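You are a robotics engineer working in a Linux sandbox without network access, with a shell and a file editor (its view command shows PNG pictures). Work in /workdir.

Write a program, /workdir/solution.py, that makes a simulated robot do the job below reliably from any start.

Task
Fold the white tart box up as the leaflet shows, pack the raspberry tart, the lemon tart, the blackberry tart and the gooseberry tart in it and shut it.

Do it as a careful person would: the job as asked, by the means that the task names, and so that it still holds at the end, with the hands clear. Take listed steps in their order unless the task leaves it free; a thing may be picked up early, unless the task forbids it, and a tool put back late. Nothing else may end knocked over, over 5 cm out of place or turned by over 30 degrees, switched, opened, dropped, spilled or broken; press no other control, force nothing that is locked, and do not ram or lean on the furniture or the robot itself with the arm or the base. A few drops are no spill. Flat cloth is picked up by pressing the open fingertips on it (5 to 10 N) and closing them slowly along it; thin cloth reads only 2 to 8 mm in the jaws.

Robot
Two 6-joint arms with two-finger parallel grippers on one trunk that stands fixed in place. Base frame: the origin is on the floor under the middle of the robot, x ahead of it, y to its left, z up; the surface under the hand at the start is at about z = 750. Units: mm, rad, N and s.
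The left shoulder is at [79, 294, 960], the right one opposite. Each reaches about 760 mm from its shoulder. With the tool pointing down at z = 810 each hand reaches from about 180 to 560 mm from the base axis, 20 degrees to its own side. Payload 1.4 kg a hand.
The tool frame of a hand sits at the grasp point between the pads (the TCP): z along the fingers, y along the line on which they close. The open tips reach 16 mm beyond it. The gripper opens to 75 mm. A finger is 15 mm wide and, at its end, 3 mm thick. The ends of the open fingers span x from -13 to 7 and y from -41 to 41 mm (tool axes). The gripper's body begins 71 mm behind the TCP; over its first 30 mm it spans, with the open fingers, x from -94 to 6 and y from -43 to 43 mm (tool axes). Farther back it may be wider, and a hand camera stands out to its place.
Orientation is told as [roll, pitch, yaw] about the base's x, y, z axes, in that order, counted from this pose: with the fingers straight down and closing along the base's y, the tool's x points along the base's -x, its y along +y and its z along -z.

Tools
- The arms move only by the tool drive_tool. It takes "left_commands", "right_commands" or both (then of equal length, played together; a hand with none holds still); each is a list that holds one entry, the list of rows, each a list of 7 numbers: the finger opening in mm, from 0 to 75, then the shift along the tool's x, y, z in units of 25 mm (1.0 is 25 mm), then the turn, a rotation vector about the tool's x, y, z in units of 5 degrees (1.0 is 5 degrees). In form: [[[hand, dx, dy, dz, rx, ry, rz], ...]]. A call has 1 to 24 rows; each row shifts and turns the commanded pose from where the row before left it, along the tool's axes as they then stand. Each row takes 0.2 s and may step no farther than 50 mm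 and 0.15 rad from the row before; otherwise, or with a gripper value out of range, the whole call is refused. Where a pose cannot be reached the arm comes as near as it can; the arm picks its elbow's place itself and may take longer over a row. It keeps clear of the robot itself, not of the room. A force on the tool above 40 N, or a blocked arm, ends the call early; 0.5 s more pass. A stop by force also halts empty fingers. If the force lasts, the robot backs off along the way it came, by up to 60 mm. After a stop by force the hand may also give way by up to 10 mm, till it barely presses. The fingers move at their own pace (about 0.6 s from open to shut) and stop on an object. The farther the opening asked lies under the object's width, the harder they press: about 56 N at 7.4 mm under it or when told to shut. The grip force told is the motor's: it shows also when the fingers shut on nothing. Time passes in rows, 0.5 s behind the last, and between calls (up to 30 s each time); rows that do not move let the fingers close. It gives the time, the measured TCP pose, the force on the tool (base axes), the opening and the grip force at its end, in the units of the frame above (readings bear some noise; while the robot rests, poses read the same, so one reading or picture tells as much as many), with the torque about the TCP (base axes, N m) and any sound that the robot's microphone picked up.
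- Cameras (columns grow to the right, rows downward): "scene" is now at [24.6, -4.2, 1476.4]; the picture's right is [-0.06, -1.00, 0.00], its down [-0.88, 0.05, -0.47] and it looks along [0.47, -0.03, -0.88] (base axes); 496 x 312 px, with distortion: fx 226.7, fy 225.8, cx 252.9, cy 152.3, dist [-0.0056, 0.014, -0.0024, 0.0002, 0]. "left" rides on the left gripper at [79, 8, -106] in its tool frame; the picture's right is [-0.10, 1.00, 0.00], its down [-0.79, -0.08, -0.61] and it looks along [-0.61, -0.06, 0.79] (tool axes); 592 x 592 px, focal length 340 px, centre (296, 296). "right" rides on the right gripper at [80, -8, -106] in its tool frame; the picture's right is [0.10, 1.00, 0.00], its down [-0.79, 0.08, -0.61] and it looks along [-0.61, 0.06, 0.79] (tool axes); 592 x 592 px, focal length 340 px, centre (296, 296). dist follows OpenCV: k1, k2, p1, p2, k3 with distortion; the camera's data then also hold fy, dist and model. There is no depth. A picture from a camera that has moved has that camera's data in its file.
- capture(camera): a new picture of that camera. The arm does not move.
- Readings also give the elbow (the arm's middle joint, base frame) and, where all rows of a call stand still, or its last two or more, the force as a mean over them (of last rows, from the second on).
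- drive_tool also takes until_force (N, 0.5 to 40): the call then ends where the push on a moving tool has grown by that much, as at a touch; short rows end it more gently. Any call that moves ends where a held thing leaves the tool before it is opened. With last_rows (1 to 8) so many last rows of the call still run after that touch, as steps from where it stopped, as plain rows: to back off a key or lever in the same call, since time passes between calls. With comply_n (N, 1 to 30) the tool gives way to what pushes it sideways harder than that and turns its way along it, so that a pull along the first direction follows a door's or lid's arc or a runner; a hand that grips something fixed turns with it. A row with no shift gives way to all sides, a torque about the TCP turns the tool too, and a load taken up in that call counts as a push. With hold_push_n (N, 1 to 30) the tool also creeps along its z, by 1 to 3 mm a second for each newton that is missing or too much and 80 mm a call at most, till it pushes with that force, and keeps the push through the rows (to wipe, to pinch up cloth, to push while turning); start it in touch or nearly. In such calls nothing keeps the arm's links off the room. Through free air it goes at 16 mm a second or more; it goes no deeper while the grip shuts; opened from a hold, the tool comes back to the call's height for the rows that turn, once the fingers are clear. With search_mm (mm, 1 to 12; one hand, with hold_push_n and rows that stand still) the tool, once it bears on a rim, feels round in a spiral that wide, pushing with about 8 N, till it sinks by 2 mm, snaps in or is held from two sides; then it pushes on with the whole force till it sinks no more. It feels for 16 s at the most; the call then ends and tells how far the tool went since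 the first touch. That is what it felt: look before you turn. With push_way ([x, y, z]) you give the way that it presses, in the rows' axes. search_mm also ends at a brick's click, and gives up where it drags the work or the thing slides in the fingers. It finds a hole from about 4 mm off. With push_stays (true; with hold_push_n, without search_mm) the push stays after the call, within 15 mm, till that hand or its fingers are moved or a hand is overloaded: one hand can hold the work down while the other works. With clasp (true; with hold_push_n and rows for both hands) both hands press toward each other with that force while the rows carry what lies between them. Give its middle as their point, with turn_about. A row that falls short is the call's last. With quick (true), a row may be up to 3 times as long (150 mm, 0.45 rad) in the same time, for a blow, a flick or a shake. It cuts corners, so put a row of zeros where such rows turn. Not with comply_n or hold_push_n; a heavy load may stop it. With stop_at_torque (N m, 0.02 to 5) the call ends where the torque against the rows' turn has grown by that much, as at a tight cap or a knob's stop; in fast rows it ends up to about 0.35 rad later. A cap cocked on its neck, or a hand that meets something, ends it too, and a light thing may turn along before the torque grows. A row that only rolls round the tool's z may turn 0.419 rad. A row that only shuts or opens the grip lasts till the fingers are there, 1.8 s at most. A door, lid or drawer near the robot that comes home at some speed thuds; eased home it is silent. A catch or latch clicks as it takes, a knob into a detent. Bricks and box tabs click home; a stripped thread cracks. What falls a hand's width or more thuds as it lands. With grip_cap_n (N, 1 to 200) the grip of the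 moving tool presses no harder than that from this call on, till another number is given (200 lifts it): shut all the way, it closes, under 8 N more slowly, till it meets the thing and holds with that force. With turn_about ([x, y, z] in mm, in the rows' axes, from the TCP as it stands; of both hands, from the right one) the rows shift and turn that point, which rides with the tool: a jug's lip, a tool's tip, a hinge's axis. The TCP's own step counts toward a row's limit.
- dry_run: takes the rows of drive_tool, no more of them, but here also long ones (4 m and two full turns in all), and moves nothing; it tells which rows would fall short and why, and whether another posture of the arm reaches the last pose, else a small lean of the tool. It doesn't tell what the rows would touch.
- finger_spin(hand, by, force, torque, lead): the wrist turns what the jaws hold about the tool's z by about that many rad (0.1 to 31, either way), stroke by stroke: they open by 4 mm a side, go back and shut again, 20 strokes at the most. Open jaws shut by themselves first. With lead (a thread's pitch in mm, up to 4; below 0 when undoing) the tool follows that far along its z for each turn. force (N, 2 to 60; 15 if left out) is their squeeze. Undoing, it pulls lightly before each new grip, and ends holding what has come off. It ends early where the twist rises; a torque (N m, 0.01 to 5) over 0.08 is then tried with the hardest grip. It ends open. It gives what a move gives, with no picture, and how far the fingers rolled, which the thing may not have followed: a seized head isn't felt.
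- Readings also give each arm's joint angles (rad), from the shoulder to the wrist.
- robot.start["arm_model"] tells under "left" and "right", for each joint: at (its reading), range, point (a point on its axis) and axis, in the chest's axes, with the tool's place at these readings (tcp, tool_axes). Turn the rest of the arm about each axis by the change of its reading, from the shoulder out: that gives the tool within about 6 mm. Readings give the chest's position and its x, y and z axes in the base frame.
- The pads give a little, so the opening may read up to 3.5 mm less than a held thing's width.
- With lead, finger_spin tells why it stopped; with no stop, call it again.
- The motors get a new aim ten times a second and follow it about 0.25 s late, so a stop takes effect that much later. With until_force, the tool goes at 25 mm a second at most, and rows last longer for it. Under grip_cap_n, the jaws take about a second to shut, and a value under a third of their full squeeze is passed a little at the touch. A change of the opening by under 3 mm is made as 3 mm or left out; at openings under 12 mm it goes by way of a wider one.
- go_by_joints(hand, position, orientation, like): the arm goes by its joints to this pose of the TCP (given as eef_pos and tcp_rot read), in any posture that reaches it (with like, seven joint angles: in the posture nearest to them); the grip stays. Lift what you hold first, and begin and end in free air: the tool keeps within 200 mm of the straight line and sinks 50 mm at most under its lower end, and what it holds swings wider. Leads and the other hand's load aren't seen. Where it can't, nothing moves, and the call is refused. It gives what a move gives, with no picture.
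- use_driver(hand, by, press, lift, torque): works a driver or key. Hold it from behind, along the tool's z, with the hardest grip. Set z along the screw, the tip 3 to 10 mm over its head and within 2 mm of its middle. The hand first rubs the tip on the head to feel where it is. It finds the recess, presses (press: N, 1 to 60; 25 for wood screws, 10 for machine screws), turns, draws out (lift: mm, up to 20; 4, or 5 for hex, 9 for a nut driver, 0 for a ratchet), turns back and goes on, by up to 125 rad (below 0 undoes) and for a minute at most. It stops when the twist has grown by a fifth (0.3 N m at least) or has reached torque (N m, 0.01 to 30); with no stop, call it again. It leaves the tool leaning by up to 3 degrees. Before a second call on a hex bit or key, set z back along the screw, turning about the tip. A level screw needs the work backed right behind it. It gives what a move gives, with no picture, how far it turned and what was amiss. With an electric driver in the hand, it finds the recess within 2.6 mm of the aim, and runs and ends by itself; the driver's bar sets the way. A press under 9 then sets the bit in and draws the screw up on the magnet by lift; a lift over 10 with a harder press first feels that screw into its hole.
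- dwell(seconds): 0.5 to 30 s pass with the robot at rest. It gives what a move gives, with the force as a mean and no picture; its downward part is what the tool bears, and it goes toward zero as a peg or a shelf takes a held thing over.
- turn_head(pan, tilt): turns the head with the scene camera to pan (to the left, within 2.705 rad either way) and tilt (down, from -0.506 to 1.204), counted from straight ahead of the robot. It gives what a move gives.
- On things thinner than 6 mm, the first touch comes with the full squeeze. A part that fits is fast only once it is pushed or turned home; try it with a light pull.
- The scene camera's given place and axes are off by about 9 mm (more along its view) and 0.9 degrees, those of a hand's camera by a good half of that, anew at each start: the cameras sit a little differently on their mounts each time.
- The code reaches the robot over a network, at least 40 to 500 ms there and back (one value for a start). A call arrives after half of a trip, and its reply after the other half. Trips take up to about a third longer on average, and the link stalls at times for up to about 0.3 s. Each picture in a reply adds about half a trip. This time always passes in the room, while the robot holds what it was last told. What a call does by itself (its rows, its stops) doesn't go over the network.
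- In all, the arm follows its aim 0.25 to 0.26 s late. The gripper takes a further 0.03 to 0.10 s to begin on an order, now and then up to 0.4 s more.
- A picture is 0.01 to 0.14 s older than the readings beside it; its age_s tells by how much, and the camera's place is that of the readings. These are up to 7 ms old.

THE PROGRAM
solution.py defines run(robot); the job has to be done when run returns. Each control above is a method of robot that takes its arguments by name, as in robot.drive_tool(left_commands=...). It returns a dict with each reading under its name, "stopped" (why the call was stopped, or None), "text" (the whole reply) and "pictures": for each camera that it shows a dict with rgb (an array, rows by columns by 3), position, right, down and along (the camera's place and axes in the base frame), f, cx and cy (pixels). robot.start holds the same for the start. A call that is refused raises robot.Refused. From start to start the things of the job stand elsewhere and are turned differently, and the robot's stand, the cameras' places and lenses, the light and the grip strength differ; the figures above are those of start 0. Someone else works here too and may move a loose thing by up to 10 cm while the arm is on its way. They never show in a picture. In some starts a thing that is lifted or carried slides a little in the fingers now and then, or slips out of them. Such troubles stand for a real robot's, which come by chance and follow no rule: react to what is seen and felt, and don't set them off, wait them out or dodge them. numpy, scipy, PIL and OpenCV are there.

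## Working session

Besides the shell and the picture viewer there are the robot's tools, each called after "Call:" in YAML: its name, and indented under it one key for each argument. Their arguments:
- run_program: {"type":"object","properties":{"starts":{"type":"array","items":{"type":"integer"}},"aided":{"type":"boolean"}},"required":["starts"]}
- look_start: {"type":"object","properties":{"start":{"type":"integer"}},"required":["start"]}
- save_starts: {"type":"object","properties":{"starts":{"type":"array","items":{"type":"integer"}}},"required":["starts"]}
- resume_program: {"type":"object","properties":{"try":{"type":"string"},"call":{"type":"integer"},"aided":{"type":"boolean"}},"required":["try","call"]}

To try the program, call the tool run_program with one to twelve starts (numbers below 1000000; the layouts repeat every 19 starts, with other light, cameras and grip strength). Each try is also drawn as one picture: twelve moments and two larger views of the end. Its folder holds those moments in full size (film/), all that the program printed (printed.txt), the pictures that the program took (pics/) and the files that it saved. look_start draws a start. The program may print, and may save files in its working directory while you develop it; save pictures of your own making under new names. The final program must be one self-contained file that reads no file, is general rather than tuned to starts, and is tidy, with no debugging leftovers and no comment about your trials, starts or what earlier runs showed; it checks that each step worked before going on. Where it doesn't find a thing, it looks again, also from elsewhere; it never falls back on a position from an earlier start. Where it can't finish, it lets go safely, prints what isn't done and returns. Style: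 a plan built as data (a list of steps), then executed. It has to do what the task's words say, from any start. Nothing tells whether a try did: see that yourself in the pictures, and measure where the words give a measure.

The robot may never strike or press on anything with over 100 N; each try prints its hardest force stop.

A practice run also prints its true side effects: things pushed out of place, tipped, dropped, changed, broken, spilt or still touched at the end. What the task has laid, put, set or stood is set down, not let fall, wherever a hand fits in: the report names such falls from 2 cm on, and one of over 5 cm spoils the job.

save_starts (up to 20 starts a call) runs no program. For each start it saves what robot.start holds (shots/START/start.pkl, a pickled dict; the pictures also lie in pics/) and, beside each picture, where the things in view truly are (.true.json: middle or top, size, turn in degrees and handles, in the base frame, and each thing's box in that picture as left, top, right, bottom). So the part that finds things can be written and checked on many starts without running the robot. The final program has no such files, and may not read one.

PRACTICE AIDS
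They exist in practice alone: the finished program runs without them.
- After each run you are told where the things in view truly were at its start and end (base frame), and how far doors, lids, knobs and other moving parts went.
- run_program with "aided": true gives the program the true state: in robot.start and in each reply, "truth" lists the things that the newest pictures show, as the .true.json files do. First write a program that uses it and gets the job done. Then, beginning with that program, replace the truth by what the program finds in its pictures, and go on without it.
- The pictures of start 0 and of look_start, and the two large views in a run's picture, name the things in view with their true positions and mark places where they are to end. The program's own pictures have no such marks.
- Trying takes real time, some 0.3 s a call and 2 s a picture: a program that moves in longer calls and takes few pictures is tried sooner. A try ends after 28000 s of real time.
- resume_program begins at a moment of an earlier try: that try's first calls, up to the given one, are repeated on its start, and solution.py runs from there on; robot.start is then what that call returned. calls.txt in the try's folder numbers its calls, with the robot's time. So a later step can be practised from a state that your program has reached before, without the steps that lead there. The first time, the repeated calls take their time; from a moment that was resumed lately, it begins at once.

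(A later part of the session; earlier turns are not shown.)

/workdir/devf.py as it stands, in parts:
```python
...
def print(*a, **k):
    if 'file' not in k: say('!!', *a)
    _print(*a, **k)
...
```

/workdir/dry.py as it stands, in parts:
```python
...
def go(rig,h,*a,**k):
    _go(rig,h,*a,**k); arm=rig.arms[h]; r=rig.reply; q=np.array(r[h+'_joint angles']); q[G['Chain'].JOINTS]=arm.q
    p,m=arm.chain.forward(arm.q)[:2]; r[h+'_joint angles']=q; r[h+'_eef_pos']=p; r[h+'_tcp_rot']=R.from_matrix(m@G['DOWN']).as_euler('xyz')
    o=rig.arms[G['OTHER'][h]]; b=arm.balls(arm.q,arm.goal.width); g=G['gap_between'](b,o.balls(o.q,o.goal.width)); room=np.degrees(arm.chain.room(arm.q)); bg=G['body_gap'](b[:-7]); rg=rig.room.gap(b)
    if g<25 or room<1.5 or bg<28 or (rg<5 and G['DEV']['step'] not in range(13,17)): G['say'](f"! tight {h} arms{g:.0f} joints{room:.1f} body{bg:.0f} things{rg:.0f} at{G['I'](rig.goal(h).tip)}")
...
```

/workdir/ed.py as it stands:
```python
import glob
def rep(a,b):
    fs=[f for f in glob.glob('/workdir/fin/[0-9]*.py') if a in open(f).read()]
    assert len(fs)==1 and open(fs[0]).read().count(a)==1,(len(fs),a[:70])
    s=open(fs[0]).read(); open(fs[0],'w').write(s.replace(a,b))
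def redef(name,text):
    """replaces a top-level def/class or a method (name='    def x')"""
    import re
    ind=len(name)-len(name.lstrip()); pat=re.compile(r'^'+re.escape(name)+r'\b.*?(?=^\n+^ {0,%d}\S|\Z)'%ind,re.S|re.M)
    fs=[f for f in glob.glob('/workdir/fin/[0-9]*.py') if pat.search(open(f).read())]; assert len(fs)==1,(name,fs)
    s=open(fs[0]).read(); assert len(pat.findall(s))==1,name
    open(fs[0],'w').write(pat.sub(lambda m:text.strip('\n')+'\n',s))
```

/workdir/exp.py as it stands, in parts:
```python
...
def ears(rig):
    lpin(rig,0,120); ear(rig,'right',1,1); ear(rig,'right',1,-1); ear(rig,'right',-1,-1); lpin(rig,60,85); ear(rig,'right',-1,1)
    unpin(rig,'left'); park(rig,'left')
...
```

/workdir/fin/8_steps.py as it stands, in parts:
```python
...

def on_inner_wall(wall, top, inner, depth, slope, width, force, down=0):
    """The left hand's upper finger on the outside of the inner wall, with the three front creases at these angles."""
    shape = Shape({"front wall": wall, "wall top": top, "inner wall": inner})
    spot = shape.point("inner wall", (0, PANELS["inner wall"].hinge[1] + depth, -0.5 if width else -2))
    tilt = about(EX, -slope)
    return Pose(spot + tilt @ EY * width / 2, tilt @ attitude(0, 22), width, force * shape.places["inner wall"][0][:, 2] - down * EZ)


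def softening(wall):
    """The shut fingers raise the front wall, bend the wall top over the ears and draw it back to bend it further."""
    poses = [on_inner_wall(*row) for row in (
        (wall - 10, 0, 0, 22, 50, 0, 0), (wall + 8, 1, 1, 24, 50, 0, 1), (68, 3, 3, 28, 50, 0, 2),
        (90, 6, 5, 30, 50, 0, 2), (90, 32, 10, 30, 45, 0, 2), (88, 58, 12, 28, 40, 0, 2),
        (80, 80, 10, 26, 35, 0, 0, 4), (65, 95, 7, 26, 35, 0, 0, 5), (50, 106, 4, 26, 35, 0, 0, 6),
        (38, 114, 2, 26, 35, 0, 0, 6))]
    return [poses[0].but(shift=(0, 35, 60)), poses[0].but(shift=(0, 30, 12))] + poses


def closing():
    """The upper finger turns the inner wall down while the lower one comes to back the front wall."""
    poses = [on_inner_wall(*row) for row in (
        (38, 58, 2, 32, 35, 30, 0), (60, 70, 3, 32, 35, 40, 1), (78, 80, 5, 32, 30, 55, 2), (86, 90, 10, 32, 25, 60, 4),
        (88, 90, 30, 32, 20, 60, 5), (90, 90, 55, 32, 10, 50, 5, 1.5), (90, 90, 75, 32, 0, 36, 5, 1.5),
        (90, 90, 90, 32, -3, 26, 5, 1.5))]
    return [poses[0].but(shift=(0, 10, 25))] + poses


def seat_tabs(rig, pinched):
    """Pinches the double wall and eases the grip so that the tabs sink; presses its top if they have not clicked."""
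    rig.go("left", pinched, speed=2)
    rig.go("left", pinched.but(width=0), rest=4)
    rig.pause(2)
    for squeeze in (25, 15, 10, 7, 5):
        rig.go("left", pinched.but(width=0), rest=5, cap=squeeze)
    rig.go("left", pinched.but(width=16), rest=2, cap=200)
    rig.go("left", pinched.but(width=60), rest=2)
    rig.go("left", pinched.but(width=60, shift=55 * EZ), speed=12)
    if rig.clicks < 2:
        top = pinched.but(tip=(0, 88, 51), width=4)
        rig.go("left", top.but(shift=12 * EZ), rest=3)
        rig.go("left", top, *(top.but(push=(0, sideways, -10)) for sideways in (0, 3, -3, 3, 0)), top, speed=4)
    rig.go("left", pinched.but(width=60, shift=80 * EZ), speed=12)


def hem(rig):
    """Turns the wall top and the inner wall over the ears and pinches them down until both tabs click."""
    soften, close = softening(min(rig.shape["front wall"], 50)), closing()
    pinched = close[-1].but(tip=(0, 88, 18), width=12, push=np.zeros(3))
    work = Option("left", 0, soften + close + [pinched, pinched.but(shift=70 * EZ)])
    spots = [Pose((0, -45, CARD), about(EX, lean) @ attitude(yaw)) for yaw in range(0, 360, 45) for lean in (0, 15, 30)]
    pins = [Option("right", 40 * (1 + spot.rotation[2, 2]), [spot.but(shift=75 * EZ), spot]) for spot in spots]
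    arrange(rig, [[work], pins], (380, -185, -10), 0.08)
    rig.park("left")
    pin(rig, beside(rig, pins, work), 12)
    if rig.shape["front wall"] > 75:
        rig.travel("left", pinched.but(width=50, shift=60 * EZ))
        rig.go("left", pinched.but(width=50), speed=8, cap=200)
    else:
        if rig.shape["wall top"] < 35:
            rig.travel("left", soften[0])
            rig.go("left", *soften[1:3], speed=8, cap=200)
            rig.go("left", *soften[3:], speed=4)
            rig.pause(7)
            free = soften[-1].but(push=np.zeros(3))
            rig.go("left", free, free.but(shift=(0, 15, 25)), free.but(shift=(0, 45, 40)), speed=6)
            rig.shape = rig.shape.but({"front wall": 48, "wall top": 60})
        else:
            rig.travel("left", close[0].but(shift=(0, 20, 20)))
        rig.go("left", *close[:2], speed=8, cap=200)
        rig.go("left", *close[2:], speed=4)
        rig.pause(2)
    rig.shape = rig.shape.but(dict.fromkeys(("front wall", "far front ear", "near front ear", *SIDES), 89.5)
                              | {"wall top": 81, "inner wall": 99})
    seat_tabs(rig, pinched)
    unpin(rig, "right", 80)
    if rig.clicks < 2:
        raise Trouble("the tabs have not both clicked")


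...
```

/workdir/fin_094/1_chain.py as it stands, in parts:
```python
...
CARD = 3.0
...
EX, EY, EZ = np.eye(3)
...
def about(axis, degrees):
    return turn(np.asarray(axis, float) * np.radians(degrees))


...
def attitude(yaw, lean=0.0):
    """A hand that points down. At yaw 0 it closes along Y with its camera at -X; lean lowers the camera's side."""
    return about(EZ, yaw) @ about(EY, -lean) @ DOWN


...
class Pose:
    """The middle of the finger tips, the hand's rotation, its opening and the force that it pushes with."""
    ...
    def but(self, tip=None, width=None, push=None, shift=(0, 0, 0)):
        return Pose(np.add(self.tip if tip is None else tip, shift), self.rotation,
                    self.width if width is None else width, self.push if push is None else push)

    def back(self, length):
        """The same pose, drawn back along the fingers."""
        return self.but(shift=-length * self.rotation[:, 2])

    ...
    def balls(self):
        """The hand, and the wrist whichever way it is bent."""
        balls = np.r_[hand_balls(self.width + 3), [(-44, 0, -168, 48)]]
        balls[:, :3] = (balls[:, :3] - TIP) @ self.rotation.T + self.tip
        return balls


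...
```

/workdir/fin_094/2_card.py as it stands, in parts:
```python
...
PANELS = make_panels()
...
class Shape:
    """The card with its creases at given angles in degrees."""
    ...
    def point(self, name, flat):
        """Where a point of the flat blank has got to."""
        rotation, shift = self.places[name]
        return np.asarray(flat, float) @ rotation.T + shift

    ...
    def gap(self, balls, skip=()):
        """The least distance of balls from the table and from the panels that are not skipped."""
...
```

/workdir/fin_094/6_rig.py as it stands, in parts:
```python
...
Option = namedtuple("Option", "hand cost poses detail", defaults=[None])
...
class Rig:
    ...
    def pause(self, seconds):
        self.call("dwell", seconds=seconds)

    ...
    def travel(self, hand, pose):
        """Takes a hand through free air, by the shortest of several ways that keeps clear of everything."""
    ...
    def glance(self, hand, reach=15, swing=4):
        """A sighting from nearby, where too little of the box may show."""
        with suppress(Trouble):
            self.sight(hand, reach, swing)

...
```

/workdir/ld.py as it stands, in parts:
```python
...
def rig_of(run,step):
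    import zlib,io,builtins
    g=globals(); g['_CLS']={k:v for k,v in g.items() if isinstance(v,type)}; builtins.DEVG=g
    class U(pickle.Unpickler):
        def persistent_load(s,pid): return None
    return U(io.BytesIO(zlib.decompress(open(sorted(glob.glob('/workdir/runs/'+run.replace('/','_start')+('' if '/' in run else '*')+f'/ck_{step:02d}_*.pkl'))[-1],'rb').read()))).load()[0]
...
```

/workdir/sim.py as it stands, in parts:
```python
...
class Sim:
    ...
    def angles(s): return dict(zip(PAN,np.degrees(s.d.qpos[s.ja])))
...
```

```bash
cd /workdir; python3 - <<'E'
from ed import *
redef('def on_inner_wall','''
def on_inner_wall(wall, top, inner, depth):
    """A point on the outside of the inner wall, and the way into it, with the three front creases at these angles."""
    shape = Shape({"front wall": wall, "wall top": top, "inner wall": inner})
    return shape.point("inner wall", (0, PANELS["inner wall"].hinge[1] + depth, 0)), shape.places["inner wall"][0][:, 2]


def hemming(slope):
    """The left hand with its fingers pointing down and by slope toward the box's back."""
    return about(EX, -slope) @ attitude(0, 22)
''')
redef('def softening','''
def softening(wall):
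    """The shut fingers raise the front wall, bend the wall top over the ears and draw it back to bend it further."""
    poses = []
    for *place, slope, force, down in (
            (wall - 10, 0, 0, 22, 50, 0, 0), (wall + 8, 1, 1, 24, 50, 1, 0), (68, 3, 3, 28, 50, 2, 0),
            (90, 6, 5, 30, 50, 2, 0), (90, 32, 10, 30, 45, 2, 0), (88, 58, 12, 28, 40, 2, 0), (80, 80, 10, 26, 35, 0, 4),
            (65, 95, 7, 26, 35, 0, 5), (50, 106, 4, 26, 35, 0, 6), (38, 114, 2, 26, 35, 0, 6)):
        spot, inward = on_inner_wall(*place)
        poses.append(Pose(spot - 2 * inward, hemming(slope), 0, force * inward - down * EZ))
    return [poses[0].but(shift=(0, 35, 60)), poses[0].but(shift=(0, 30, 12))] + poses
''')
redef('def closing','''
def closing():
    """The lower finger stands the front wall up; only then the upper one turns the inner wall down past the ears."""
    def pose(wall, height, slope, width, force):
        lower = Shape({"front wall": wall}).point("front wall", (0, PANELS["front wall"].hinge[1] + height, 0))
        return Pose(lower - hemming(slope)[:, 1] * width / 2, hemming(slope), width, -force * EY)

    poses = [pose(*row) for row in ((30, 34, 54, 75, 0), (50, 32, 54, 75, 0), (70, 31, 52, 75, 1), (90, 30, 50, 75, 2))]
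    for top, inner, height in ((62, 2, 30), (78, 3, 29), (90, 8, 28), (90, 30, 25), (90, 55, 21), (90, 75, 18)):
        _, inside, above = on_inner_wall(90, top, inner, 30)[0] - (0, 93.1, 1.5 + height)
        poses.append(pose(90, height, np.degrees(np.arctan2(above, -inside)), np.hypot(inside, above), 1.5))
    return [poses[0].back(60)] + poses
''')
rep('''    for squeeze in (25, 15, 10, 7, 5):
        rig.go("left", pinched.but(width=0), rest=5, cap=squeeze)
    rig.go("left", pinched.but(width=16), rest=2, cap=200)
''','''    for squeeze, lower in ((25, 0), (15, 0), (10, 1.5), (7, 3), (4, 4.5)):
        rig.go("left", pinched.but(width=0, shift=-lower * EZ), rest=5, cap=squeeze)
    rig.go("left", pinched.but(width=16, shift=-lower * EZ), rest=2, cap=200)
''')
rep('''    pinched = close[-1].but(tip=(0, 88, 18), width=12, push=np.zeros(3))
''','''    pinched = Pose((0, 88, 19), hemming(-3), 12)
''')
rep('''    spots = [Pose((0, -45, CARD), about(EX, lean) @ attitude(yaw)) for yaw in range(0, 360, 45) for lean in (0, 15, 30)]
    pins = [Option("right", 40 * (1 + spot.rotation[2, 2]), [spot.but(shift=75 * EZ), spot]) for spot in spots]
''','''    spots = [Pose((0, y, CARD), about(EX, lean) @ attitude(yaw))
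             for y, yaw, lean in product((-45, -25), range(0, 360, 45), (0, 15, 30))]
    pins = [Option("right", 40 * (1 + spot.rotation[2, 2]), [spot.but(shift=75 * EZ), spot])
            for spot in spots if rig.shape.gap(spot.balls()[6:], ["base"]) > 10]
''')
rep('''            rig.travel("left", soften[0])
''','''            rig.travel("left", soften[0])
            rig.glance("left")
''')
rep('''            rig.shape = rig.shape.but({"front wall": 48, "wall top": 60})
        else:
            rig.travel("left", close[0].but(shift=(0, 20, 20)))
        rig.go("left", *close[:2], speed=8, cap=200)
        rig.go("left", *close[2:], speed=4)
        rig.pause(2)
''','''            rig.shape = rig.shape.but({"front wall": 44, "wall top": 66})
            rig.go("left", close[0].but(shift=15 * EZ), close[0], speed=12)
        else:
            rig.travel("left", close[0])
        rig.glance("left")
        rig.go("left", close[1], speed=8, cap=200)
        rig.go("left", *close[2:5], speed=4)
        rig.go("left", *close[5:], speed=3, spin=3)
        rig.pause(2)
''')
E
python3 - <<'E'
exec(open('/workdir/ld.py').read())
for p in closing(): print(p.tip.round(),round(p.width),round(np.degrees(np.arcsin(p.rotation[2,1]))),'lower',(p.tip+p.rotation[:,1]*p.width/2).round(), 'gap',round(Shape({'front wall':44,'wall top':66}).gap(p.balls())))
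p=softening(42)[-1]; print(p.tip+(0,45,40))
rig=rig_of('095/0',6)
print([(y,yaw,lean,round(rig.shape.gap(Pose((0,y,3),about(EX,lean)@attitude(yaw)).balls()[6:],['base']))) for y,yaw,lean in product((-45,-25),range(0,360,90),(0,15,30))])
E
Q=1 python3 dry.py 095/0 6 7
```

```text
[-22. 145.  80.] 75 -54 lower [-22. 167.  50.] gap 26
[  0. 100.  48.] 75 -54 lower [  0. 122.  17.] gap 7
[ 0. 91. 55.] 75 -54 lower [  0. 113.  25.] gap -5
[ 0. 81. 60.] 75 -52 lower [  0. 104.  30.] gap -2
[ 0. 69. 60.] 75 -50 lower [ 0. 93. 32.] gap -8
[ 0. 76. 50.] 50 -47 lower [ 0. 93. 32.] gap -8
[ 0. 74. 44.] 47 -36 lower [ 0. 93. 30.] gap -8
[ 0. 74. 39.] 42 -25 lower [ 0. 93. 30.] gap -5
[ 0. 76. 32.] 36 -16 lower [ 0. 93. 26.] gap -9
[ 0. 80. 25.] 27 -9 lower [ 0. 93. 22.] gap -9
[ 0. 84. 21.] 18 -8 lower [ 0. 93. 20.] gap -9
[  0.  147.3  89.3]
[(-45, 0, 0, 17), (-45, 0, 15, 11), (-45, 0, 30, -3), (-45, 90, 0, 25), (-45, 90, 15, 28), (-45, 90, 30, 22), (-45, 180, 0, 18), (-45, 180, 15, 10), (-45, 180, 30, -4), (-45, 270, 0, 14), (-45, 270, 15, 14), (-45, 270, 30, 12), (-25, 0, 0, 17), (-25, 0, 15, 12), (-25, 0, 30, 2), (-25, 90, 0, 25), (-25, 90, 15, 28), (-25, 90, 30, 29), (-25, 180, 0, 18), (-25, 180, 15, 12), (-25, 180, 30, 2), (-25, 270, 0, 23), (-25, 270, 15, 12), (-25, 270, 30, 8)]
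6 !! The box is folded, packed and shut.
 cpu 1
```

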